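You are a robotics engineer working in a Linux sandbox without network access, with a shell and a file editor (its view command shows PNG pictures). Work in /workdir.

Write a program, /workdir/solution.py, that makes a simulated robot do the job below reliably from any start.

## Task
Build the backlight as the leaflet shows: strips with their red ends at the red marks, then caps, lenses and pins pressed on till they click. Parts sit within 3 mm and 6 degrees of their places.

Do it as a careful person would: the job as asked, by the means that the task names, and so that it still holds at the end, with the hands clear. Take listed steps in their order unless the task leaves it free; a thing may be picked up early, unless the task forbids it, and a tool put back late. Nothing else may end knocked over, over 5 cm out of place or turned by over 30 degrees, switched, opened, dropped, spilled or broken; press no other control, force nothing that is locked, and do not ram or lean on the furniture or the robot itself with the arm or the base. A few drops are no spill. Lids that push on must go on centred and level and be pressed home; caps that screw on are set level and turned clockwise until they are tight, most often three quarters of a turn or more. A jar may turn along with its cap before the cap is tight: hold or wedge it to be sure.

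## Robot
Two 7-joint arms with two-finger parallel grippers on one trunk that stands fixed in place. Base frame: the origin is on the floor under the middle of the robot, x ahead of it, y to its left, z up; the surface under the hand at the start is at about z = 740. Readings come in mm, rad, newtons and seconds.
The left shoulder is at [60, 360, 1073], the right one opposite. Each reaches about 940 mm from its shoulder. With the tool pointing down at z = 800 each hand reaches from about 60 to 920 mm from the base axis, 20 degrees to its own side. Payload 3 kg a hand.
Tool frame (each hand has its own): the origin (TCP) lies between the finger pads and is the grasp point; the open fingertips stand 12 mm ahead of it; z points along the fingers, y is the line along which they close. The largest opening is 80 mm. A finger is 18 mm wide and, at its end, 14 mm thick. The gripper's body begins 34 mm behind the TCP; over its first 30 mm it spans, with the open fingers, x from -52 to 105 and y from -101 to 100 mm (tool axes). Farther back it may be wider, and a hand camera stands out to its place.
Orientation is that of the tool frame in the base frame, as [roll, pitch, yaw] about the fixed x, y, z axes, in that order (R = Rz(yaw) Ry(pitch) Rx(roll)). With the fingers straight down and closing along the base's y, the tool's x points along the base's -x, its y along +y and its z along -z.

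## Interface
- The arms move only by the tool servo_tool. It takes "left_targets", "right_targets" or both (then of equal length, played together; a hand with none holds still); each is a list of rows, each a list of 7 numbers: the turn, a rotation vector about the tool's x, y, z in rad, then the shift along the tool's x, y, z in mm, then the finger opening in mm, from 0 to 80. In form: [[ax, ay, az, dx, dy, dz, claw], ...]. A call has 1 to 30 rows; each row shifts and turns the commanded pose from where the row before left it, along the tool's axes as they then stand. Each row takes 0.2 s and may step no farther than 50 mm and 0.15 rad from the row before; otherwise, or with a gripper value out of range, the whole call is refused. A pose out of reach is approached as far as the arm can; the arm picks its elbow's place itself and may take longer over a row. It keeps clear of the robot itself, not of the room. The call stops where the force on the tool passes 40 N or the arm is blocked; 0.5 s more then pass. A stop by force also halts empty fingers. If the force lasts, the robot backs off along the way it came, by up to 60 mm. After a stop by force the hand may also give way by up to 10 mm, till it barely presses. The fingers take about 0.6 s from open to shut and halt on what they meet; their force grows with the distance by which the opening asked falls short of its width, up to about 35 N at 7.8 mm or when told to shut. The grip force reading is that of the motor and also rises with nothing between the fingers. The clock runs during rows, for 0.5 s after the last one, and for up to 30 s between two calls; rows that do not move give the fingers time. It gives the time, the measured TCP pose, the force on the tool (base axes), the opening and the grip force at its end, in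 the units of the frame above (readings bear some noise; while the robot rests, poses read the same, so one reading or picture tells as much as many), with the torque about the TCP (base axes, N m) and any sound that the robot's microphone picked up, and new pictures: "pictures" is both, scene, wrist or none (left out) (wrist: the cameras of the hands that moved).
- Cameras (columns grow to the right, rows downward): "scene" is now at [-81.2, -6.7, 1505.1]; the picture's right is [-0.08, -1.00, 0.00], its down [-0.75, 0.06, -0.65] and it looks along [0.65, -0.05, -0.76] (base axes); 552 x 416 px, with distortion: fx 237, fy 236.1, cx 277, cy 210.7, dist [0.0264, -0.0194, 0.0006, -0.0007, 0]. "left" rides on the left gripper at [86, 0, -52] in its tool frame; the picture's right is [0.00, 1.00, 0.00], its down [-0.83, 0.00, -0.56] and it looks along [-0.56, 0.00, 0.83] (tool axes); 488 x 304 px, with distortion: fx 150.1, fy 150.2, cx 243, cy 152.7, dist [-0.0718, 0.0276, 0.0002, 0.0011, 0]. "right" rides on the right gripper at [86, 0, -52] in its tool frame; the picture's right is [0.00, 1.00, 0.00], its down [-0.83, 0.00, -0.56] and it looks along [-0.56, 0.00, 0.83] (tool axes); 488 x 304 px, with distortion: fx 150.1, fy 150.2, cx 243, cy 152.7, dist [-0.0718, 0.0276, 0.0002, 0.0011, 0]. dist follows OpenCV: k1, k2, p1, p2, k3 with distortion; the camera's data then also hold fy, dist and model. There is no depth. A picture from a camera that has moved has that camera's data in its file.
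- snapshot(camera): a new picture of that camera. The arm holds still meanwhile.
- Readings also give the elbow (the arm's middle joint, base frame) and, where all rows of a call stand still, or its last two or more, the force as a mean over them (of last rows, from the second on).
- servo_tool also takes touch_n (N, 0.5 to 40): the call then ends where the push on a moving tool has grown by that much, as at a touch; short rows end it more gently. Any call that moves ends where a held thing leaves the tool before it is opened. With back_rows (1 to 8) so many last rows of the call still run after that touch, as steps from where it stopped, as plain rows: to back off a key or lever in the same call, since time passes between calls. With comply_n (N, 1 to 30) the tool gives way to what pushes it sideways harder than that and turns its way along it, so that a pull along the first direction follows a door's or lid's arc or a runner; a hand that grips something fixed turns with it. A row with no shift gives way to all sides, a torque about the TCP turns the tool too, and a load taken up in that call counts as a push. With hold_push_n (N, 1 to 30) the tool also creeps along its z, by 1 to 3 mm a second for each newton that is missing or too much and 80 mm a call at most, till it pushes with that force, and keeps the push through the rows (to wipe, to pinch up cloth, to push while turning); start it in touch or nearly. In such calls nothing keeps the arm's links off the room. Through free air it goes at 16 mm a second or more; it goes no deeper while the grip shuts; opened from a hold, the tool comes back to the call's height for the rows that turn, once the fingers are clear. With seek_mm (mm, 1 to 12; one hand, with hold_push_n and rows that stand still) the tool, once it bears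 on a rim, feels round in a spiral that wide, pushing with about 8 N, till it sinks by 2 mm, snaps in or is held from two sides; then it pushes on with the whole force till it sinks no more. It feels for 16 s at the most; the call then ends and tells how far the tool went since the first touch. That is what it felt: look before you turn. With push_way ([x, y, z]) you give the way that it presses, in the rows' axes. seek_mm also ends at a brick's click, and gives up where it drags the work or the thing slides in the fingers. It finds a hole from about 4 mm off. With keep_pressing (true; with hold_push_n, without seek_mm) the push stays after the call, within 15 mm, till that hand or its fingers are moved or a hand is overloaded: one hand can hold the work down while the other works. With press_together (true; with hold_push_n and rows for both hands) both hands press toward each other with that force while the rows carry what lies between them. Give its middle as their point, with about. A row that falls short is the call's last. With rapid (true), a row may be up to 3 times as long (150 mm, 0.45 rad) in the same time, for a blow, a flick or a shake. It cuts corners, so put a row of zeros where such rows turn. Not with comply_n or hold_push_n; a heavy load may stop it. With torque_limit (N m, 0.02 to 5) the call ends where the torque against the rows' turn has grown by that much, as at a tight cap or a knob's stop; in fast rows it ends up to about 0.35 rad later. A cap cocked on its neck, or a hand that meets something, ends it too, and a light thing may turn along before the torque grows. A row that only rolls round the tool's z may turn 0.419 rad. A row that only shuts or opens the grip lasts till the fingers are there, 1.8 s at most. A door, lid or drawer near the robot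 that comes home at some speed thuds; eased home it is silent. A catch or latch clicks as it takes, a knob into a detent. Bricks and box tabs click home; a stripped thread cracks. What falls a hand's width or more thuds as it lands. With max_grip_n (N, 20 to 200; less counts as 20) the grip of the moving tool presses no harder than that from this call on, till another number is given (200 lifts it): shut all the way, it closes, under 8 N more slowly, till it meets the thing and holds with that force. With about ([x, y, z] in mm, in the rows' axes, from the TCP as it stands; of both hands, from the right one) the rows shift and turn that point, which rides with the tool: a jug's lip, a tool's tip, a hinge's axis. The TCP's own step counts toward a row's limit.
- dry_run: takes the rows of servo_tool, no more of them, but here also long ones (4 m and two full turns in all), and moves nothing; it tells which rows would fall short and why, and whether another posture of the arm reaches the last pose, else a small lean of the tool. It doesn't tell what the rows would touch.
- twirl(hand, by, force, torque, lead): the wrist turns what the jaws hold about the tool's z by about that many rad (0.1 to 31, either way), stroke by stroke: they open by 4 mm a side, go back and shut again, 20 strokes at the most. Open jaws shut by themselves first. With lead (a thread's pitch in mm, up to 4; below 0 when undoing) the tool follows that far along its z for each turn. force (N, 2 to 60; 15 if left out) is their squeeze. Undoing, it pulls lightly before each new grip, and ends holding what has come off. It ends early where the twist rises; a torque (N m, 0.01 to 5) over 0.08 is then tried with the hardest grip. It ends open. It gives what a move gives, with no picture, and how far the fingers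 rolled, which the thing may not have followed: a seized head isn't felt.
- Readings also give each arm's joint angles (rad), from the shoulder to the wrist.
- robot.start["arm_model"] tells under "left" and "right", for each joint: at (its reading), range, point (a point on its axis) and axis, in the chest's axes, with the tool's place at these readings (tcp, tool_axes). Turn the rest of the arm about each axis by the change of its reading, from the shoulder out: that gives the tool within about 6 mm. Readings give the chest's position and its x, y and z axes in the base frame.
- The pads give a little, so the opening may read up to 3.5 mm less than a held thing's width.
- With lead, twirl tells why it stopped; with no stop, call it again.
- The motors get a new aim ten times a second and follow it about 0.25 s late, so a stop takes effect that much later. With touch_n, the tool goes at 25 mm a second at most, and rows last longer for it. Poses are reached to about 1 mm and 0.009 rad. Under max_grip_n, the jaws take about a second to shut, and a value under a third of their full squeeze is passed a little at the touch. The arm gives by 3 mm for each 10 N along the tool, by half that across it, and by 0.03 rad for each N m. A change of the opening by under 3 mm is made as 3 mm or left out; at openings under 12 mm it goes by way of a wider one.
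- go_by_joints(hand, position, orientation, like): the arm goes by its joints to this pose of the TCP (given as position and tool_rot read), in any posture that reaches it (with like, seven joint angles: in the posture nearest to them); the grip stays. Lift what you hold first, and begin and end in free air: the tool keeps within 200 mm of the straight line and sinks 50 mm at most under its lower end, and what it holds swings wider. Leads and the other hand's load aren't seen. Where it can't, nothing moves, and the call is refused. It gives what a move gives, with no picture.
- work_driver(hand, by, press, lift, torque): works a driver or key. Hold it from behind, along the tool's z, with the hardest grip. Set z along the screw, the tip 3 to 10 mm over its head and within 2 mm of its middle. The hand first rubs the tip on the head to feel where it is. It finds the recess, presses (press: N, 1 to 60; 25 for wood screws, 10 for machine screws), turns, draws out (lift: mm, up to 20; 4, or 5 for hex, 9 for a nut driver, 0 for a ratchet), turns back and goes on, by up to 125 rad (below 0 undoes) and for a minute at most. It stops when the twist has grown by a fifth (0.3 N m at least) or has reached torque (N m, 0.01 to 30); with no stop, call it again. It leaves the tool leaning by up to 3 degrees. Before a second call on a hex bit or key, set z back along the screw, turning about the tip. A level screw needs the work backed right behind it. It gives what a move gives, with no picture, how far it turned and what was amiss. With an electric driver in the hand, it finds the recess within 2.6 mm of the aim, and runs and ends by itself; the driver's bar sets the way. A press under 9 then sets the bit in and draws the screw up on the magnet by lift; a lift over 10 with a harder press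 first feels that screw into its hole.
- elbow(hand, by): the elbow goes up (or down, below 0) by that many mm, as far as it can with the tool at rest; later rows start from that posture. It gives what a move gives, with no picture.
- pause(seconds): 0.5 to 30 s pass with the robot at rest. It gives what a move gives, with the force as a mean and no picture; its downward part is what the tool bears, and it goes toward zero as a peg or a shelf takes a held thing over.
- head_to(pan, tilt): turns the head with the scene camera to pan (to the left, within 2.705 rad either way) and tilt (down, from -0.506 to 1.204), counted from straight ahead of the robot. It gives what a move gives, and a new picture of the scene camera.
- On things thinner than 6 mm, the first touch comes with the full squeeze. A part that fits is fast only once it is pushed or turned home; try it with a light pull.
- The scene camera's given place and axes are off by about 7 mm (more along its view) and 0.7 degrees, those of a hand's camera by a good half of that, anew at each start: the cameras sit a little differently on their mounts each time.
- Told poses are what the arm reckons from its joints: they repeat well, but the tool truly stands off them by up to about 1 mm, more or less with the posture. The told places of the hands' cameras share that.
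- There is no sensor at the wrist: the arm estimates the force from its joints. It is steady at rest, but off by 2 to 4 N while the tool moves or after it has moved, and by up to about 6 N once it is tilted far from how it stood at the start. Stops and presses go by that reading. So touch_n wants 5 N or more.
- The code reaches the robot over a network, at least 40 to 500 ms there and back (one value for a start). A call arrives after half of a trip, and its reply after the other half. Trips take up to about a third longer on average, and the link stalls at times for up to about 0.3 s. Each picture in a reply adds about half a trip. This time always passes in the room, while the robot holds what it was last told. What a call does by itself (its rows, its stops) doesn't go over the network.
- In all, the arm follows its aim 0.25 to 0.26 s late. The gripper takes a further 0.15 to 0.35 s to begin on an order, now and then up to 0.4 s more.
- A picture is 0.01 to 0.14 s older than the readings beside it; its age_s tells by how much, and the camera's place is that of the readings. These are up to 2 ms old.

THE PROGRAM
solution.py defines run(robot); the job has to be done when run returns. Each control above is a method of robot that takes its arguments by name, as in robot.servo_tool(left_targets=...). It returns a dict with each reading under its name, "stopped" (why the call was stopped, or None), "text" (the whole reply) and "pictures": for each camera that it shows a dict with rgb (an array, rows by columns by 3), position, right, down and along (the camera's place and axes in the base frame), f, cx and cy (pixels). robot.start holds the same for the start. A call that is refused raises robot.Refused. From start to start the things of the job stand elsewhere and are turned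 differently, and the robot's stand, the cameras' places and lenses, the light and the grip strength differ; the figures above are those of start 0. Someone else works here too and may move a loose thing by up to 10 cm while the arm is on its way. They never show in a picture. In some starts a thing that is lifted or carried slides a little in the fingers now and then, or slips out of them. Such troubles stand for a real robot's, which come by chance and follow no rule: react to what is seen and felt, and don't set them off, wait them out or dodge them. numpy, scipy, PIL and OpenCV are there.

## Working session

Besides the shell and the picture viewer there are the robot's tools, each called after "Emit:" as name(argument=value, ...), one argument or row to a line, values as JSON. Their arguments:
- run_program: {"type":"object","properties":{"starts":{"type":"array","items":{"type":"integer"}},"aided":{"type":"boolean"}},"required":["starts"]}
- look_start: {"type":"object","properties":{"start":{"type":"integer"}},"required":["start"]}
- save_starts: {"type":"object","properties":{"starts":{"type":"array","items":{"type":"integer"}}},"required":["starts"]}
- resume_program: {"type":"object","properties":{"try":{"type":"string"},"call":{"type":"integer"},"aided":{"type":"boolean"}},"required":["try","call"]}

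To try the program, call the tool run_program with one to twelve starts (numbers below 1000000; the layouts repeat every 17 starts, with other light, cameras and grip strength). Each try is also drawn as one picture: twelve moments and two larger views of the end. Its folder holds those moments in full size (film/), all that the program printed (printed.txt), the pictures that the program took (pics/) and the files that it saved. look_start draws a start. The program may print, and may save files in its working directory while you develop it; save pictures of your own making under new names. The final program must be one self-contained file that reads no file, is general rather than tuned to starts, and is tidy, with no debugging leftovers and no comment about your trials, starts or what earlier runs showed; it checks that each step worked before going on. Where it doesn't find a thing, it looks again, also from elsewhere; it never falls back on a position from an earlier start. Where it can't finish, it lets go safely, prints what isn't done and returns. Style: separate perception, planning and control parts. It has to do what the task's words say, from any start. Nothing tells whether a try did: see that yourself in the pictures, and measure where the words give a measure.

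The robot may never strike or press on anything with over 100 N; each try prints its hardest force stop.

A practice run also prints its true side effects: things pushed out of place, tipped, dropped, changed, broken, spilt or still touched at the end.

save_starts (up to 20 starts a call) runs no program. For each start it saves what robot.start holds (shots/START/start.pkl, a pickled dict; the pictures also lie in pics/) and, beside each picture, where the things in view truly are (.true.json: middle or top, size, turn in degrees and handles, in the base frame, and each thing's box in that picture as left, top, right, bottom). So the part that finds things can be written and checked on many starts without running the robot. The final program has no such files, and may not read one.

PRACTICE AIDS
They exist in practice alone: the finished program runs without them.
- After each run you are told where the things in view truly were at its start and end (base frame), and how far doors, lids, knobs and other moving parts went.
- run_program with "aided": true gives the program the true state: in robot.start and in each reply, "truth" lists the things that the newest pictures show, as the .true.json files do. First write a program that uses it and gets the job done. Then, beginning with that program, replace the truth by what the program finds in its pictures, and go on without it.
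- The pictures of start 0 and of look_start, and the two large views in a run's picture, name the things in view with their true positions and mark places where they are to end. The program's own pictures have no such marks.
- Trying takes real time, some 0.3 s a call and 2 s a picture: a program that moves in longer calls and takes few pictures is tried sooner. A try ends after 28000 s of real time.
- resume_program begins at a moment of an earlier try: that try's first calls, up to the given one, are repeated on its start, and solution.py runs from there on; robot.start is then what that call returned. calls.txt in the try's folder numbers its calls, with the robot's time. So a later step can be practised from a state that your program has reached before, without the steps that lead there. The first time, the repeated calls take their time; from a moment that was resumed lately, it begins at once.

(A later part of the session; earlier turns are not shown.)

```bash
cd /workdir; cat src/c3_planner.py
```

```text
@dataclass
class Transfer:
    """How a thing is taken, how the tool will lean at the put, and whether that is at a seat.

    hold is the thing's frame in the tool's; spare is how much deeper than pick
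    the fingers should go if they find room.
    """
    side: str
    pick: Pose
    hold: Frame
    width: float
    opening: float
    put_lean: float
    seating: bool = True
    spare: float = 0.0


@dataclass
class Drag:
    """At start, a fingertip of a hand with that opening stands on a part; it then draws the part along by shift."""
    side: str
    opening: float
    start: Pose
    shift: np.ndarray


class Planner:
    """Chooses poses and routes that the arms can reach and that touch nothing."""

    YAWS = np.arange(0, 360, 15) * DEG
    LEAN_RANGE = (-50 * DEG, 35 * DEG)
    LEAN_OVER_HOLDER = 41 * DEG
    MILD_LEANS = (0, -10, 10, -20, 20, -30, 30)
    STEEP_LEANS = (35, -40, -50)
    TRAVEL_HEIGHT = 46.0
    EASY_REACH = 780.0
    DETOUR_COST = 5.0
    PARKING = vec(380, 520, 220)
    STATIONS = ((690, 420), (660, 120), (420, 120), (430, 420))

    def __init__(self, scene, arms, without=None):
        self.scene, self.arms, self.without = scene, arms, without
        self.relief = Relief(scene.table, scene.pieces(without))
        self._hole_costs = {}

    def _turn_cost(self, side, yaw):
        pose = self.arms[side].pose
        return 0.2 * abs(yaw - pose.yaw) + (apart(pose.position, self.parking(side).position) < 20)

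    def _pose(self, side, grip, target, yaw, lean):
        return Pose.placing(grip, target, self.arms[side].reach.wound(target, yaw), lean)

    def _effort(self, side, pose, opening, width=None):
        reach = self.arms[side].reach
        strain = reach.strain(pose)
        across = (-reach.mirror * pose.frame([(0, 0, 0), (0, 0, -250)])[:, 1]).max()
        trespass = max(0.0, across - 120) / 100 + max(0.0, across - 280) / 20
        return strain + trespass + crowding(self.relief, pose, opening, width) if np.isfinite(strain) else strain

    # Ways and views

    def route(self, side, goal, load):
        """A safe way from where an arm stands to the goal, with load's points in its hand, or None."""
        arm = self.arms[side]
        points = np.vstack([BODY_POINTS, finger_points(round(arm.opening))[::3], load])

        def lifted(pose):
            return pose.raised(max(0.0, self.scene.table + self.TRAVEL_HEIGHT - pose.frame(points)[:, 2].min()))

        def safe(way):
            steps = [step for a, b in zip(way, way[1:]) for step in a.steps_to(b, 15, 0.1)]
            return all(arm.reach.strain(step, 1) < np.inf and self.relief.clears(step.frame(points), 6, 1.5)
                       for step in steps)

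        ends = [lifted(arm.pose), lifted(goal)]
        selections = (slice(0, 4), slice(0, 3), slice(1, 4), slice(1, 3))
        limits = ((900,), (640,), (540, 500), (450,))
        for selection, radii, leaning, rise in itertools.product(selections, limits, (1, 0), (0, 70, 160)):
            first, last = (arm.reach.within(end, *radii).raised(rise) for end in ends)
            vias = [first, lifted(replace(first, lean=leaning * first.lean)),
                    lifted(replace(last, lean=leaning * last.lean)), last]
            way = [ends[0], *vias[selection], ends[1]]
            if safe(way):
                return way + [goal]
        return None

    def parking(self, side):
        """Where an arm is out of the other one's way."""
        return Pose(self.PARKING * (1, self.arms[side].reach.mirror, 1) + self.scene.table * UP, 0.0)

    def stations(self, side, turn):
        """Poses that overlook an arm's half of the table; each turn has other ones."""
        mirror = self.arms[side].reach.mirror
        shift, yaw = (55 * heading(2.4 * turn), 25 * DEG * np.sin(2 * turn)) if turn else (np.zeros(3), 0.0)
        poses = [self._pose(side, CAMERA, vec(x, mirror * y, self.scene.table + 280) + shift, mirror * yaw, -18 * DEG)
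                 for x, y in self.STATIONS]
        choices = [[self.arms[side].reach.within(pose, radius) for radius in (900, 680, 640, 600)] for pose in poses]
        usable = [[pose for pose in choice if self._effort(side, pose, 40) < np.inf] for choice in choices]
        return [choice[0] for choice in usable if choice]

    def look(self, side, target, distance, slant=0.0, yaws=YAWS):
        """The cost and the pose of a clear view of a point, from about that distance and angle off the vertical."""
        def ray(yaw, off):
            return heading(yaw) * np.sin(slant + off) - UP * np.cos(slant + off)

        def pose(yaw, off, aside, length):
            return self._pose(side, CAMERA, target - length * ray(yaw, off), yaw, slant + off + aside - CAMERA_TILT)

        def further_cost(choice):
            sight_line = target - np.arange(22, choice[3], 3)[:, None] * ray(*choice[:2])
            return self._effort(side, pose(*choice).raised(-12), 40) if self.relief.clears(sight_line, 3, 0) else np.inf

        candidates = [(self._turn_cost(side, self.arms[side].reach.wound(target, yaw)) + abs(off) / 8
                       + abs(aside - 12) / 20 + further * 4, (yaw, off * DEG, aside * DEG, distance * (1 + further)))
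                      for yaw in yaws for off in (0, -12, 12, 24, 36) for aside in (0, 12, 24)
                      for further in (0, 0.2, 0.5)]
        cost, choice = cheapest(candidates, further_cost)
        return cost, choice and pose(*choice)

    def calibration_looks(self, side):
        """Views of the chassis from several sides and distances."""
        chassis, reach = self.scene.chassis, self.arms[side].reach
        looks = [self.look(side, chassis((x, 0, FLOOR_HEIGHT)), distance, slant * DEG,
                           reach.outward(chassis.origin) + (reach.mirror * turn + vec(0, -15, 15)) * DEG)
                 for x, distance, slant, turn in ((0, 270, 4, 0), (-70, 170, 0, 45), (-70, 150, 24, 0),
                                                  (40, 170, 0, -30), (-60, 170, 0, -90))]
        return [pose for _, pose in looks if pose]

    def bench(self, near, room=45):
        """Free places on the table, each with a cost for its distance and for being close to the edge."""
        places = self.scene.bare_table * (1, 1, 0) + self.scene.table * UP
        places = places[self.relief.under(places, room) < self.scene.table + 1]
        return [(apart(place, near) / 120 + max(0, 120 - self.scene.inland(place)) / 40, place) for place in places]

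    def probe(self, side):
        """A pose in which the shut fingertips would just touch a free place on the table, or None."""
        reach = self.arms[side].reach
        poses = [(cost, Pose(place + FINGER_TIP * UP, reach.outward(place)))
                 for cost, place in self.bench(self.scene.chassis.origin, 60)]
        return cheapest(poses, lambda pose: self._effort(side, pose.raised(1), 0))[1]

    # Strips

    @staticmethod
    def _strip_grips(strip):
        """The cost of each way of holding a strip, with its frame in the tool's and the bite that it lacks.

        The last item tells whether the strip is held squarely enough to go over its studs.
        """
        roll = np.clip(np.arctan2(strip.axes[2, 1], strip.axes[2, 2]), -80 * DEG, 80 * DEG)
        for turn, lean in itertools.product(vec(0, 180, 90, -90) * DEG, vec(0, -10, 10, -20, 20) * DEG):
            across = abs(np.sin(turn)) < 0.5
            rolled = Frame(axes=rotation(roll if across else 0, 0, 0))
            edge, plug = (rolled([(0, -y, z), (0, y, z)])[:, 2].min()
                          for y, z in ((STRIP_HALF[1], 0), (PLUG_HALF_WIDTH, PLUG_HEIGHT)))
            if across and abs(roll) < 22 * DEG:
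                for offset, spare in itertools.product((0, -18, 18, -45, 45, -64, 64, -100, 100, 125), (0, 1.5, 3)):
                    tool = Pose(vec(offset, 0, edge + 7.5 + spare), turn, lean)
                    yield (abs(lean) * 7 + abs(offset) / 30 + spare ** 2 * (0.6 + abs(offset) / 60),
                           tool.frame.inverse() @ rolled, spare, abs(roll) < 9 * DEG)
            for spare in (0, 2, 4):
                tip = plug - PLUG_HEIGHT + 1 + spare + FINGER_HALF_WIDTH * abs(np.sin(lean))
                tool = Pose.placing(FINGER_TIP * UP, vec(PLUG[0], 0, tip), turn, lean)
                yield abs(lean) * 14 + 3 + spare ** 2 / 2, tool.frame.inverse() @ rolled, spare, False

    def strip_transfer(self, strip, tried):
        """The best way to take a strip to a bare rib, or else to the rack, where it will lie flat, or None."""
        def further_cost(transfer):
            effort = self._effort(transfer.side, transfer.pick, transfer.opening, transfer.width)
            return effort + self.bed(transfer, transfer.hold)[0] if np.isfinite(effort) else effort

        detour_cost = 2 if any(apart(strip.origin, point) < 15 for point in tried) else 20
        candidates = []
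        for cost, hold, spare, square in self._strip_grips(strip):
            x, y, z = hold(STRIP_POINTS).T
            y = y[(abs(x) < FINGER_HALF_WIDTH) & (z < FINGER_TIP + 0.5) & (abs(y) < 25)]
            hold, width = Frame((0, -(y.min() + y.max()) / 2, 0)) @ hold, round(np.ptp(y))
            for side in self.arms:
                pick = self.laying(side, hold, strip)
                repeats = sum(apart(pick.position, point) < 8 for point in tried)
                candidates += [(cost + 3 * repeats + gap_cost + detour_cost * (not seating),
                                Transfer(side, pick, hold, width, width + 2 * gap, pick.lean, seating, spare))
                               for gap_cost, gap in ((0, 7), (2, 3.5)) for seating in {square, False}]
        return cheapest(candidates, further_cost)[1]

    def laying(self, side, hold, place):
        """The pose that brings a strip, held like that, to a place, as nearly as a level closing line allows."""
        tool = place @ hold.inverse()
        pose = Pose.near(tool, self.arms[side].reach.wound(tool.origin, bearing(tool.axes[:, 1]) - np.pi / 2))
        grip = hold.inverse()(FINGER_TIP * UP) * (1, 0, 0)
        return Pose.placing(hold(grip), place(grip), pose.yaw, pose.lean)

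    def bed(self, transfer, hold):
        """The cost of the best place for a strip held like that, and that place, its seat and the tool's pose.

        Far ribs come first, so that no strip is carried over a laid one.
        """
        chassis, rack = self.scene.chassis, self.scene.furniture.get("rack")
        if transfer.seating:
            places = sorted(((chassis @ Frame(seat.point), seat) for seat in self.scene.open_seats(None)),
                            key=lambda pair: -apart(pair[0].origin, (rack or chassis).origin))
        else:
            places = [(way @ Frame((0, y, RACK_HEIGHT + STRIP_THICKNESS)), None)
                      for y in RACK_ROWS for way in (both_ways(rack) if rack else ())]
        face = grid(np.arange(-STRIP_HALF[0], STRIP_HALF[0], 3), (-STRIP_HALF[1] - 2, 0, STRIP_HALF[1] + 2))
        free = [(place, seat) for place, seat in places if self.relief.clears(place(face.reshape(-1, 3)), 0, 1)]
        candidates = []
        for rank, (place, seat) in enumerate(free):
            put = self.laying(transfer.side, hold, place)
            put = put.raised(STRIP_HALF[1] * abs((put.frame @ hold).axes[2, 1]) * (seat is None))
            candidates.append((0.5 * rank if seat else 0.2 * abs(put.yaw - transfer.pick.yaw), (place, seat, put)))
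        return cheapest(candidates,
                        lambda choice: 1.5 * self._effort(transfer.side, choice[2], transfer.width + 6, transfer.width))

    # Caps, lenses and pins

    def part_transfer(self, part):
        """The best way to bring a part to a seat, or else one step nearer to that, or None.

        What lies in the chassis is hard to make out, so it is not seated straight away.
        """
        doubtful = part.upright and self.scene.over_chassis(part.centre)
        cost, transfer = (np.inf, None) if doubtful else self._transfer(part, True)
        if cost > self.DETOUR_COST:
            detour_cost, detour = self._transfer(part, False)
            if detour:
                detour_cost += self.place(detour.side, part, detour.hold, detour.put_lean)[0]
            if detour_cost + self.DETOUR_COST < cost:
                return detour
        return transfer

    def _handlings(self, part, advance):
        """The cost, yaw, pick lean and put lean of each way of handling a part.

        To advance is to seat an upright part, to stand up a lying one and to
        lay down an inverted one; else the part is only moved to a better place.
        """
        level = part.upright or part.inverted
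        if part.upright or not advance:
            for yaw, lean in itertools.product(self.YAWS, self.MILD_LEANS + (() if advance else self.STEEP_LEANS)):
                skew = 0.0 if level else 3 * abs(np.sin(2 * yaw)) + 2 * abs(np.sin(yaw))
                yield abs(lean) / 8 + skew, yaw + part.yaw * (not level), lean * DEG, lean * DEG
            return
        turns = (itertools.product(self.YAWS, (np.pi / 2, -np.pi / 2)) if level
                 else [(part.yaw, part.tilt), (part.yaw + np.pi, -part.tilt)])
        low, high = self.LEAN_RANGE
        for (yaw, turn), lean in itertools.product(turns, np.linspace(low, high, 18)):
            put_lean = np.clip(lean + turn, low, self.LEAN_OVER_HOLDER if part.kind is PIN else high)
            short = abs(lean + turn - put_lean) / DEG
            if short < (6 if part.kind is PIN else 11):
                yield short / 4 + abs(lean + put_lean) / (30 * DEG), yaw, lean, put_lean

    @staticmethod
    def _grips(part, yaw, lean, put_lean, seating):
        """The cost of some points of the tool at which a part's centre may be held, each with the width gripped."""
        turn = Frame(axes=Pose(np.zeros(3), yaw, lean).frame.axes.T @ part.frame.axes)
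        hoops = turn(part.kind.hoops)
        put = Part.at(part.kind, Pose(np.zeros(3), 0, put_lean).frame @ turn)
        grips = []
        for x in (0, -1.5, 1.5, -3, 3, -5, 5, -7, 7):
            points = hoops[abs(hoops[:, 0] + x) < FINGER_HALF_WIDTH + 1]
            low, high = points[:, 1].min(), points[:, 1].max()
            contacts = [points[abs(points[:, 1] - extreme) < 0.13] for extreme in (low, high)]
            column = []
            for z in np.arange(6, 15, 0.5):
                grip = vec(x, -(low + high) / 2, z)
                bite = min(pad_margin(grip + contact).max() for contact in contacts)
                room = part.clearance + tip_height(grip, lean)
                drop = max(0.0, 0.5 - put.clearance - tip_height(grip, put_lean))
                if bite > 1.8 and room > (1.3 if seating else 0.45) and drop < 5:
                    cost = (0.6 * max(0, 5 + 1.5 * seating - bite) + max(0, 3.5 - bite) + 0.03 * x * x
                            + 0.1 * abs(room - 3) + 0.6 * max(0, 1.5 - room) + 0.4 * drop + max(0, drop - 3.8))
                    column.append((cost, grip, round(high - low)))
            grips += [min(column, key=lambda entry: entry[0]), column[-1]] if column else []
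        return grips

    def _transfer(self, part, advance):
        seating = advance and part.upright
        level = part.upright or part.inverted
        grips = functools.lru_cache(None)(lambda *angles: self._grips(part, *angles, seating))
        seat_cost = functools.lru_cache(None)(lambda side, lean, *grip: self.seat(side, part.kind, vec(*grip), lean)[0])
        candidates = []
        for side, (cost, yaw, lean, put_lean) in itertools.product(self.arms, self._handlings(part, advance)):
            rough = self._pose(side, vec(0, 0, 10), part.centre, yaw, lean)
            if np.isfinite(self.arms[side].reach.strain(rough, 1)):
                if advance and part.kind is PIN and not seating:
                    cost += self._hole_cost(side, put_lean)
                candidates += [(cost + grip_cost + gap_cost + self._turn_cost(side, rough.yaw),
                                (side, yaw, lean, put_lean, grip, width, width + 2 * gap))
                               for grip_cost, grip, width in grips(0.0 if level else yaw, lean, put_lean)
                               for gap_cost, gap in ((0, 6), (1, 4), (3, 2.5))]

        def further_cost(choice):
            side, yaw, lean, put_lean, grip, width, opening = choice
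            effort = self._effort(side, self._pose(side, grip, part.centre, yaw, lean), opening, width)
            return effort + seat_cost(side, put_lean, *grip) if seating and np.isfinite(effort) else effort

        cost, choice = cheapest(candidates, further_cost)
        if choice is None:
            return cost, None
        side, yaw, lean, put_lean, grip, width, opening = choice
        pick = self._pose(side, grip, part.centre, yaw, lean)
        return cost, Transfer(side, pick, pick.frame.inverse() @ part.frame, width, opening, put_lean, seating)

    def _shifts(self, part, tried):
        """The cost of each free way to draw a part to a roomy place within easy reach, other than those tried."""
        floor, hoops = part.centre[2] - part.clearance, part.frame(part.kind.hoops)
        grip, yaws = (FINGER_TIP + 1 - part.clearance) * UP, self.scene.chassis.yaw + self.YAWS
        openings = [round(np.ptp(hoops @ heading(yaw + np.pi / 2))) + 14 for yaw in yaws[:12]]
        for direction, length in itertools.product(yaws, (10, 18, 28, 40, 60)):
            path = part.centre + np.arange(4, length + 1, 2)[:, None] * heading(direction)
            if self.relief.under(path, round(part.kind.radius - 2)).max() < floor + 2.5:
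                room = min(crowding(self.relief, Pose.placing(grip, path[-1], yaw), opening)
                           for yaw, opening in zip(yaws, openings))
                distance = min(apart(path[-1], arm.reach.shoulder) for arm in self.arms.values())
                yield (min(room + length / 15, 12 - length / 15) + max(0, distance - self.EASY_REACH) / 5
                       + 4 * sum(apart(path[-1], point) < 8 for point in tried), path[-1] - part.centre)

    def _touches(self, part):
        """The cost of each way to set a fingertip on top of a part, with the side, the opening and the pose."""
        top = part.centre + part.clearance * UP
        fingers = [(abs(y) / 6, 0, y) for y in (0, -9, 9, -14, 14)] + [
            (3, 80, sign * (80 + FINGER_THICKNESS) / 2) for sign in (-1, 1)]
        spots = [(abs(ahead) / 6, 0, ahead) for ahead in (0, -5, 5, -9, 9)] + [
            (abs(lean) / 8 + 8 * share, lean, -np.sign(lean) * share * part.kind.radius)
            for lean in (-20, 20, -30, 30, *self.STEEP_LEANS) for share in (0, 0.5)]
        for side, yaw, (finger_cost, opening, y), (spot_cost, lean, ahead) in itertools.product(
                self.arms, self.scene.chassis.yaw + self.YAWS, fingers, spots):
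            edge = vec(np.sign(lean) * (FINGER_HALF_WIDTH - 1), y, FINGER_TIP)
            pose = self._pose(side, edge, top + ahead * heading(yaw), yaw, lean * DEG)
            effort = self._effort(side, pose, opening)
            if np.isfinite(effort):
                yield finger_cost + spot_cost + effort, side, opening, pose

    def drag(self, part, tried):
        """The best way to draw a part to where the fingers can get round it, or None."""
        def further_cost(drag):
            steps = drag.start.steps_to(drag.start.moved(drag.shift), 6, 1)
            return max(self._effort(drag.side, step, drag.opening) for step in steps)

        pairs = itertools.product(self._touches(part), self._shifts(part, tried))
        candidates = [(cost + shift_cost, Drag(*touch, shift)) for (cost, *touch), (shift_cost, shift) in pairs]
        return cheapest(candidates, further_cost)[1]

    def _effort_over(self, side, place, yaw, lean):
        """A rough measure for handling a part at a place."""
        return self._effort(side, self._pose(side, FINGER_TIP * UP, place + 8 * UP, yaw, lean), 30)

    def _hole_cost(self, side, lean):
        if (side, lean) not in self._hole_costs:
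            efforts = [self._effort_over(side, hole, yaw, lean)
                       for hole in self.scene.free_holes() for yaw in self.YAWS]
            self._hole_costs[side, lean] = min(efforts, default=np.inf)
        return self._hole_costs[side, lean]

    def seat(self, side, kind, grip, lean, seats=None):
        """The cost of the best open seat for a part held like that, and that seat with the tool's pose."""
        chassis = self.scene.chassis
        seats = seats or [seat for seat in self.scene.open_seats(kind)
                          if self.scene.is_free(chassis(seat.point), kind, self.without)]
        candidates = []
        for seat, yaw in itertools.product(seats, self.YAWS):
            pose = self._pose(side, grip, chassis(seat.point), yaw, lean)
            poor_view = (abs(chassis.inverse()(pose.frame(CAMERA))[:2]) - (90, 50)).clip(0).sum() / 60
            candidates.append((poor_view + self._turn_cost(side, pose.yaw), (seat, pose)))
        return cheapest(candidates, lambda pair: 1.5 * self._effort(side, pair[1], round(2 * kind.radius + 8)))

    def over_seat(self, side, seat):
        """A pose with the fingertips on top of a seat's part, or None."""
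        choices = [self.seat(side, seat.kind, (FINGER_TIP + seat.kind.half_height) * UP, lean * DEG, [seat])[1]
                   for lean in (0, 15, -15)]
        return next((choice[1] for choice in choices if choice), None)

    def pressing(self, side, top):
        """A pose, turned like the arm's and as upright as may be, with the fingertips' lowest edge on a point."""
        def leaning(lean):
            edge = vec(np.clip(lean / (5 * DEG), -1, 1) * (FINGER_HALF_WIDTH - 1), 0, FINGER_TIP)
            return Pose.placing(edge, top, arm.pose.yaw, lean)

        arm = self.arms[side]
        return min((leaning(share * arm.pose.lean) for share in (1, 0.5, 0)),
                   key=lambda pose: arm.reach.strain(pose.raised(15)) + abs(pose.lean) / (5 * DEG))

    def place(self, side, part, hold, lean):
        """The cost of the place from which a part is best taken on, and that place with the tool's pose.

        An upright pin goes into a hole of the holder, all else onto the table.
        """
        put = Part.at(part.kind, Pose(np.zeros(3), 0, lean).frame @ hold)
        height = max(put.clearance, 0.5 - tip_height(hold.origin, lean))
        places = ([(0.0, hole) for hole in self.scene.free_holes()] if part.kind is PIN and put.upright
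                  else self.bench(part.centre))
        low, high = self.LEAN_RANGE

        @functools.lru_cache(None)
        def onward_cost(taker, next_lean):
            if put.upright:
                cramped = 15 + apart(self.arms[taker].reach.shoulder, self.scene.chassis.origin) / 100
                return min(cramped, *(self.seat(taker, part.kind, z * UP, next_lean)[0] + z - 10 for z in (10, 12)))
            return self._hole_cost(taker, self.LEAN_OVER_HOLDER if next_lean < 0 else low) if part.kind is PIN else 0.0

        @functools.lru_cache(None)
        def next_cost(index, top_toward):
            if put.upright:
                ways = itertools.product(self.YAWS[::3], vec(0, -10, 20, -20) * DEG)
            elif put.inverted:
                ways = itertools.product(self.YAWS[::3], (low, high))
            else:
                ways = [(top_toward, low), (top_toward + np.pi, high)]
            return min(onward_cost(taker, way[1]) + self._effort_over(taker, places[index][1], *way)
                       + 2 * (taker != side) for way in ways for taker in self.arms)

        def pose_at(index, yaw):
            pose = self._pose(side, hold.origin, places[index][1] + height * UP, yaw, lean)
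            if part.kind is PIN and put.upright:
                return pose.moved((places[index][1] - (pose.frame @ hold)(PEG_TIP)) * (1, 1, 0))
            return pose

        def further_cost(choice):
            index, yaw = choice
            effort = self._effort(side, pose_at(index, yaw), 32)
            top_toward = 0.0 if put.upright or put.inverted else yaw + put.yaw
            return effort + next_cost(index, top_toward) if np.isfinite(effort) else effort

        candidates = [(cost + 0.5 * self._turn_cost(side, self.arms[side].reach.wound(place, yaw)), (index, yaw))
                      for index, (cost, place) in enumerate(places) for yaw in self.YAWS]
        cost, choice = cheapest(candidates, further_cost)
        return cost, choice and (places[choice[0]][1], pose_at(*choice))
```

```bash
cd /workdir; cat src/a_geometry.py src/c2_relief.py
```

```text
"""Builds the backlight: three strips, six caps, nine lenses and two pins.

The file has five parts: geometry and the parts' drawings, perception,
planning, control, and the job itself.  Lengths are in mm, angles in rad.
"""
import contextlib
import copy
import functools
import itertools
from dataclasses import dataclass, field, replace

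import cv2
import numpy as np
from numpy.lib.stride_tricks import sliding_window_view
from scipy.ndimage import gaussian_filter1d
from scipy.spatial.transform import Rotation

# =============================================================================
# Geometry
# =============================================================================

UP = np.array([0.0, 0.0, 1.0])
DEG = np.pi / 180


def vec(*values):
    return np.array(values, float)


def unit(vector):
    return vector / (np.linalg.norm(vector, axis=-1, keepdims=True) + 1e-12)


def wrap(angle):
    return (angle + np.pi) % (2 * np.pi) - np.pi


def heading(yaw):
    return vec(np.cos(yaw), np.sin(yaw), 0)


def bearing(vector):
    return float(np.arctan2(vector[1], vector[0]))


def apart(a, b):
    """Distance between two points as seen from above."""
    return float(np.hypot(a[0] - b[0], a[1] - b[1]))


def rotation(*vector):
    return cv2.Rodrigues(vec(*vector))[0]


class Frame:
    """A rigid placement; calling it maps local points to the outer frame."""

    def __init__(self, origin=(0, 0, 0), axes=np.eye(3)):
        self.origin = np.array(origin, float)
        self.axes = np.array(axes, float)

    @classmethod
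    def level(cls, origin, yaw):
        return cls(origin, rotation(0, 0, yaw))

    @classmethod
    def nudge(cls, values):
        """Three shifts followed by a rotation vector."""
        return cls(values[:3], rotation(*values[3:6]))

    def __call__(self, points):
        return np.asarray(points, float) @ self.axes.T + self.origin

    def __matmul__(self, other):
        return Frame(self(other.origin), self.axes @ other.axes)

    def inverse(self):
        return Frame(-self.axes.T @ self.origin, self.axes.T)

    @property
    def yaw(self):
        return bearing(self.axes[:, 0])

    @property
    def axis(self):
        return self.axes[:, 2]


@dataclass(frozen=True)
class Pose:
    """A tool pose with a level closing line.

    yaw is the way the hand camera faces and is not wrapped, so that it also
    tells how far the wrist is wound.  With lean above 0 the fingers point
    ahead and the camera sinks.
    """
    position: np.ndarray
    yaw: float
    lean: float = 0.0

    @property
    def frame(self):
        axes = rotation(0, 0, self.yaw) @ rotation(0, np.pi - self.lean, 0)
        return Frame(self.position, axes)

    @classmethod
    def placing(cls, tool_point, target, yaw, lean=0.0):
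        """The pose that brings a point of the tool to the target."""
        return cls(target - cls(np.zeros(3), yaw, lean).frame(tool_point), yaw, lean)

    @classmethod
    def near(cls, frame, yaw):
        """The pose nearest to a tool frame, wound about as far as yaw."""
        yaw += wrap(bearing(frame.axes[:, 1]) - np.pi / 2 - yaw)
        x, _, z = heading(yaw) @ frame.axes
        return cls(frame.origin, yaw, np.arctan2(z, -x))

    def moved(self, shift):
        return replace(self, position=self.position + shift)

    def raised(self, height):
        return self.moved(height * UP)

    def steps_to(self, goal, longest, widest):
        """Even steps along the straight way to the goal."""
        shift, turn, tip = goal.position - self.position, goal.yaw - self.yaw, goal.lean - self.lean
        count = int(np.ceil(max(np.linalg.norm(shift) / longest, np.hypot(turn, tip) / widest, 1)))
        return [Pose(self.position + share * shift, self.yaw + share * turn, self.lean + share * tip)
                for share in np.arange(1, count + 1) / count]


def ring(radius, height, count=32):
    angles = np.arange(count) * 2 * np.pi / count
    return np.stack([radius * np.cos(angles), radius * np.sin(angles), np.full(count, float(height))], -1)


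def grid(xs, ys, z=0.0):
    """Points in rows of equal y."""
    return np.stack([*np.meshgrid(xs, ys), np.full((len(ys), len(xs)), float(z))], -1)


def block(xs, ys, top, bottom=0.0):
    """The corners of a box."""
    return np.array(list(itertools.product(xs, ys, (bottom, top))), float)


def slab(half, top, bottom=0.0):
    return block((-half[0], half[0]), (-half[1], half[1]), top, bottom)


def post(radius, top, bottom, x, y):
    return np.vstack([ring(radius, top, 12), ring(radius, bottom, 12)]) + (x, y, 0)


# =============================================================================
# Drawings of the things
# =============================================================================

NOMINAL_TABLE = 740.0

# The chassis: origin under its middle, x away from the red marks.
CHASSIS_HALF = (171.8, 103.7)
WALL_HEIGHT = 19.3
WALL_THICKNESS = 3.0
FLOOR_HEIGHT = 3.5
RIB_ROWS = (-60.0, 0.0, 60.0)
RIB_HALF_WIDTH = 6.5
RIB_HEIGHT = 10.3
STUD_HEIGHT = 21.0
MARK_SPAN = (-165.2, -152.0)
MARK_HALF_WIDTH = 10.75
MARK_HEIGHT = 5.5
SOCKETS = ((-40.0, 30.0), (40.0, -30.0))
SOCKET_RADIUS = 7.75
SOCKET_BORE = 2.7
SOCKET_HEIGHT = 11.0
LAID_STRIP_HEIGHT = 13.0

# A strip: origin in the middle of its upper face, x away from the red end.
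STRIP_HALF = (150.0, 10.0)
STRIP_THICKNESS = 2.0
STRIP_HOLES = (-118.0, 135.0)
HOLE_RADIUS = 2.3
DIODES = (-80.0, 0.0, 80.0)
DIODE_RADIUS = 2.5
DIODE_HEIGHT = 3.0
PLUG_SPAN = (-148.0, -136.0)
PLUG_HALF_WIDTH = 7.0
PLUG_HEIGHT = 6.7
PLUG = vec(sum(PLUG_SPAN) / 2, 0, PLUG_HEIGHT)

# What the parts are supplied on: origin under the middle, x along the longer side.
TRAY_HEIGHT = 12.0
HOLDER_HALF = (90.0, 62.5)
HOLDER_HOLES = ((-69.0, -25.0, TRAY_HEIGHT), (-69.0, 25.0, TRAY_HEIGHT))
HOLDER_BORE = 3.0
BOARD_HALF = (65.0, 35.0)
RACK_HALF = (100.0, 67.5)
RACK_PLATE = 5.0
RACK_HEIGHT = 18.0
RACK_BAR = (84.0, 96.0)
RACK_ROWS = (-50.0, 0.0, 50.0)

# The leaflet: origin in the middle of its lower edge, x toward its back.
LEAFLET_HALF_WIDTH = 210.0
LEAFLET_HEIGHT = 265.0
LEAFLET_RAKE = 110.0
LEAFLET_DEPTH = 195.0

# Each thing as convex pieces.
CHASSIS_DETAILS = (
    [post(HOLE_RADIUS, STUD_HEIGHT, RIB_HEIGHT, x, y) for x in STRIP_HOLES for y in RIB_ROWS]
    + [post(SOCKET_RADIUS, SOCKET_HEIGHT, FLOOR_HEIGHT, x, y) for x, y in SOCKETS]
    + [block(MARK_SPAN, (y - MARK_HALF_WIDTH, y + MARK_HALF_WIDTH), MARK_HEIGHT, FLOOR_HEIGHT) for y in RIB_ROWS])
CHASSIS_PIECES = (
    [slab(CHASSIS_HALF, FLOOR_HEIGHT)]
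    + [block((x * CHASSIS_HALF[0], x * (CHASSIS_HALF[0] - WALL_THICKNESS)), (-CHASSIS_HALF[1], CHASSIS_HALF[1]),
             WALL_HEIGHT + 1) for x in (-1, 1)]
    + [block((-CHASSIS_HALF[0], CHASSIS_HALF[0]), (y * CHASSIS_HALF[1], y * (CHASSIS_HALF[1] - WALL_THICKNESS)),
             WALL_HEIGHT + 1) for y in (-1, 1)]
    + [slab((STRIP_HALF[0], RIB_HALF_WIDTH), LAID_STRIP_HEIGHT - STRIP_THICKNESS) + (0, y, 0) for y in RIB_ROWS]
    + CHASSIS_DETAILS)
PLUG_PIECE = block(PLUG_SPAN, (-PLUG_HALF_WIDTH, PLUG_HALF_WIDTH), PLUG_HEIGHT)
DIODE_PIECE = post(DIODE_RADIUS + 1, DIODE_HEIGHT, 0, 0, 0)
STRIP_PIECES = ([PLUG_PIECE] + [DIODE_PIECE + (x, 0, 0) for x in DIODES]
                + [block((x, x + 30), (-STRIP_HALF[1], STRIP_HALF[1]), 0, -STRIP_THICKNESS)
                   for x in np.arange(-STRIP_HALF[0], STRIP_HALF[0], 30)])
PIECES = {
    "chassis": CHASSIS_PIECES,
    "holder": [slab(HOLDER_HALF, TRAY_HEIGHT)],
    "board": [slab(BOARD_HALF, TRAY_HEIGHT)],
    "rack": [slab(RACK_HALF, RACK_PLATE)] + [block(x * vec(*RACK_BAR), (-RACK_HALF[1], RACK_HALF[1]), RACK_HEIGHT)
                                             for x in (-1, 1)],
    "leaflet": [block((share * LEAFLET_RAKE - 4, LEAFLET_DEPTH), (-LEAFLET_HALF_WIDTH - 4, LEAFLET_HALF_WIDTH + 4),
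                      (share + 0.05) * LEAFLET_HEIGHT) for share in np.arange(0, 1, 0.05)],
}


@dataclass(frozen=True)
class Kind:
    """A small part, round about its z, with the origin in the middle of its drum.

    profile runs from the middle of the underside round to the middle of the
    top; each corner has its radius, its height and how light the face before it is.
    """
    name: str
    radius: float
    half_height: float
    profile: tuple
    colour: tuple
    brightness: tuple
    side_light: float

    @property
    def pieces(self):
        corners = [ring(radius, height, 12) for radius, height, _ in self.profile]
        return [np.vstack(pair) for pair in zip(corners, corners[1:])]

    @property
    def drum(self):
        """The part's widest stretch, short of its rounded edges."""
        return np.vstack([ring(self.radius, side * (self.half_height - 1)) for side in (-1, 1)])

    def hoops(self):
        """Points round the part at each corner of its profile and at short steps in between."""
        corners = np.array(self.profile)[:, :2]
        return np.vstack([ring(*step, 72) for a, b in zip(corners, corners[1:])
                          for step in np.linspace(a, b, 2 + int(abs(b - a)[1] / 3))])


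CAP = Kind("cap", 6.0, 5.5,
           ((0, 2.5, 0), (2.6, 2.5, 0.1), (2.6, -5.5, 0.25), (6, -5.5, 1), (6, 4.7, 1), (5.3, 5.5, 1), (0, 5.5, 1)),
           (0.24, 0.45, 1.0), (80, 230), 0.42)
LENS = Kind("lens", 9.0, 4.1,
            ((0, -1, 0), (4.3, -1, 0.62), (4.3, -4.1, 0.9), (8.9, -4.1, 1), (8.9, 2.5, 1), (7.7, 4.1, 1),
             (2.3, 4.1, 1), (0, 4.1, 0.64)),
            (0.92, 0.975, 1.0), (130, 270), 0.34)
PIN = Kind("pin", 6.5, 4.0,
           ((0, -10.5, 0), (1.5, -10.5, 1), (2.5, -9.3, 1), (2.5, -4, 0.85), (6.5, -4, 1), (6.5, 4, 1), (3.5, 4, 1),
            (1, 16.7, 1), (0, 16.7, 1)),
           (1.0, 0.99, 0.88), (130, 270), 0.5)
DIODE_IN_LENS = vec(0, 0, DIODE_HEIGHT - LENS.half_height)
PEG_TIP = vec(0, 0, -10.5)
SPIKE_TIP = vec(0, 0, 16.7)


@dataclass(eq=False)
class Part:
    """A part whose axis has fallen from upright by tilt, toward yaw; quality is how well its picture was explained."""
    kind: Kind
    centre: np.ndarray
    yaw: float = 0.0
    tilt: float = 0.0
    quality: float = 1.0

    @classmethod
    def at(cls, kind, frame):
        return cls(kind, frame.origin, bearing(frame.axis), float(np.arccos(np.clip(frame.axis[2], -1, 1))))

    @property
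    def frame(self):
        return Frame(self.centre, rotation(0, 0, self.yaw) @ rotation(0, self.tilt, 0))

    @property
    def upright(self):
        return self.tilt < 12 * DEG

    @property
    def inverted(self):
        return self.tilt > 168 * DEG

    @property
    def clearance(self):
        """How far the centre lies above the lowest edge of the drum."""
        return self.kind.radius * np.sin(self.tilt) + self.kind.half_height * abs(np.cos(self.tilt))


# The gripper, in the tool frame.
CAMERA = vec(86, 0, -52)
CAMERA_TILT = 34 * DEG
CAMERA_PROFILE = ((32, -62), (68, -62), (88, -49), (105, -63), (105, -90))
FINGER_TIP = 12.0
FINGER_HALF_WIDTH = 9.0
FINGER_THICKNESS = 14.0


def finger_boxes(opening):
    """Lower and upper corners of the boxes that hold both fingers."""
    gap = opening / 2
    one = [((-FINGER_HALF_WIDTH, gap, -7), (FINGER_HALF_WIDTH, gap + FINGER_THICKNESS, FINGER_TIP)),
           ((-10, gap + 3, -16), (10, gap + 20, -4)),
           ((-11, gap + 5, -40), (11, gap + 27, -14))]
    other = [((a[0], -b[1], a[2]), (b[0], -a[1], b[2])) for a, b in one]
    return np.array(one + other, float)


PALM_BOX = np.array([(-32, -102, -100), (32, 102, -35)], float)


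def skin(low, high, spacing):
    """Points on the surface of a box."""
    axes = [np.linspace(a, b, int(np.ceil((b - a) / spacing)) + 1) for a, b in zip(low, high)]
    points = np.stack(np.meshgrid(*axes), -1).reshape(-1, 3)
    return points[((points == low) | (points == high)).any(1)]


@functools.lru_cache
def finger_points(opening):
    return np.vstack([skin(low, high, 2.0 if high[2] > 0 else 4.0) for low, high in finger_boxes(opening)])


BODY_POINTS = np.vstack(
    [skin(*PALM_BOX, 7.0), skin((-52, -22, -70), (-32, 22, -44.5), 6.0)]
    + [np.linspace((x, -23, z), (x, 23, z), 8) for a, b in zip(CAMERA_PROFILE, CAMERA_PROFILE[1:])
       for x, z in np.linspace(a, b, 6)]
    + [ring(62, z, 24) for z in range(-100, -300, -20)])

STRIP_POINTS = np.vstack([skin((-STRIP_HALF[0], -STRIP_HALF[1], -STRIP_THICKNESS), (*STRIP_HALF, 0), 2.0),
                          skin(PLUG_PIECE.min(0), PLUG_PIECE.max(0), 1.0)])


def tip_height(grip, lean):
    """How far the lowest corner of the fingertips lies above a point of the tool."""
    return (grip[2] - FINGER_TIP) * np.cos(lean) + grip[0] * np.sin(lean) - FINGER_HALF_WIDTH * abs(np.sin(lean))


def pad_margin(points):
    """How far inside the pads' rim points of the tool lie."""
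    return np.minimum(FINGER_HALF_WIDTH - abs(points[:, 0]), FINGER_TIP - points[:, 2])


def crowding(relief, pose, opening, width=None):
    """0 where the gripper has plenty of room, more where it has less, infinite where it would touch.

    With width, the fingers must also be free to shut that far.
    """
    tool = pose.frame
    body = tool(BODY_POINTS)
    below = relief.under(body, 7)
    if (body[:, 2] - below >= np.where(below > relief.table + 1, 5, 2)).all() and (
            width is None or relief.clears(tool(finger_points(width + 2)), 0, 0.4)):
        fingers = tool(finger_points(opening))
        for penalty, room in ((0.0, 5), (1.0, 3), (2.5, 2), (5.0, 1)):
            if relief.clears(fingers, room, 0.4):
                return penalty
    return np.inf


def cheapest(candidates, further_cost):
    """The best of some (cost, item) pairs, where further_cost(item) is slow and never negative."""
    best = (np.inf, None)
    for cost, item in sorted(candidates, key=lambda pair: pair[0]):
        if cost >= best[0]:
            break
        best = min(best, (cost + further_cost(item), item), key=lambda pair: pair[0])
    return best
```

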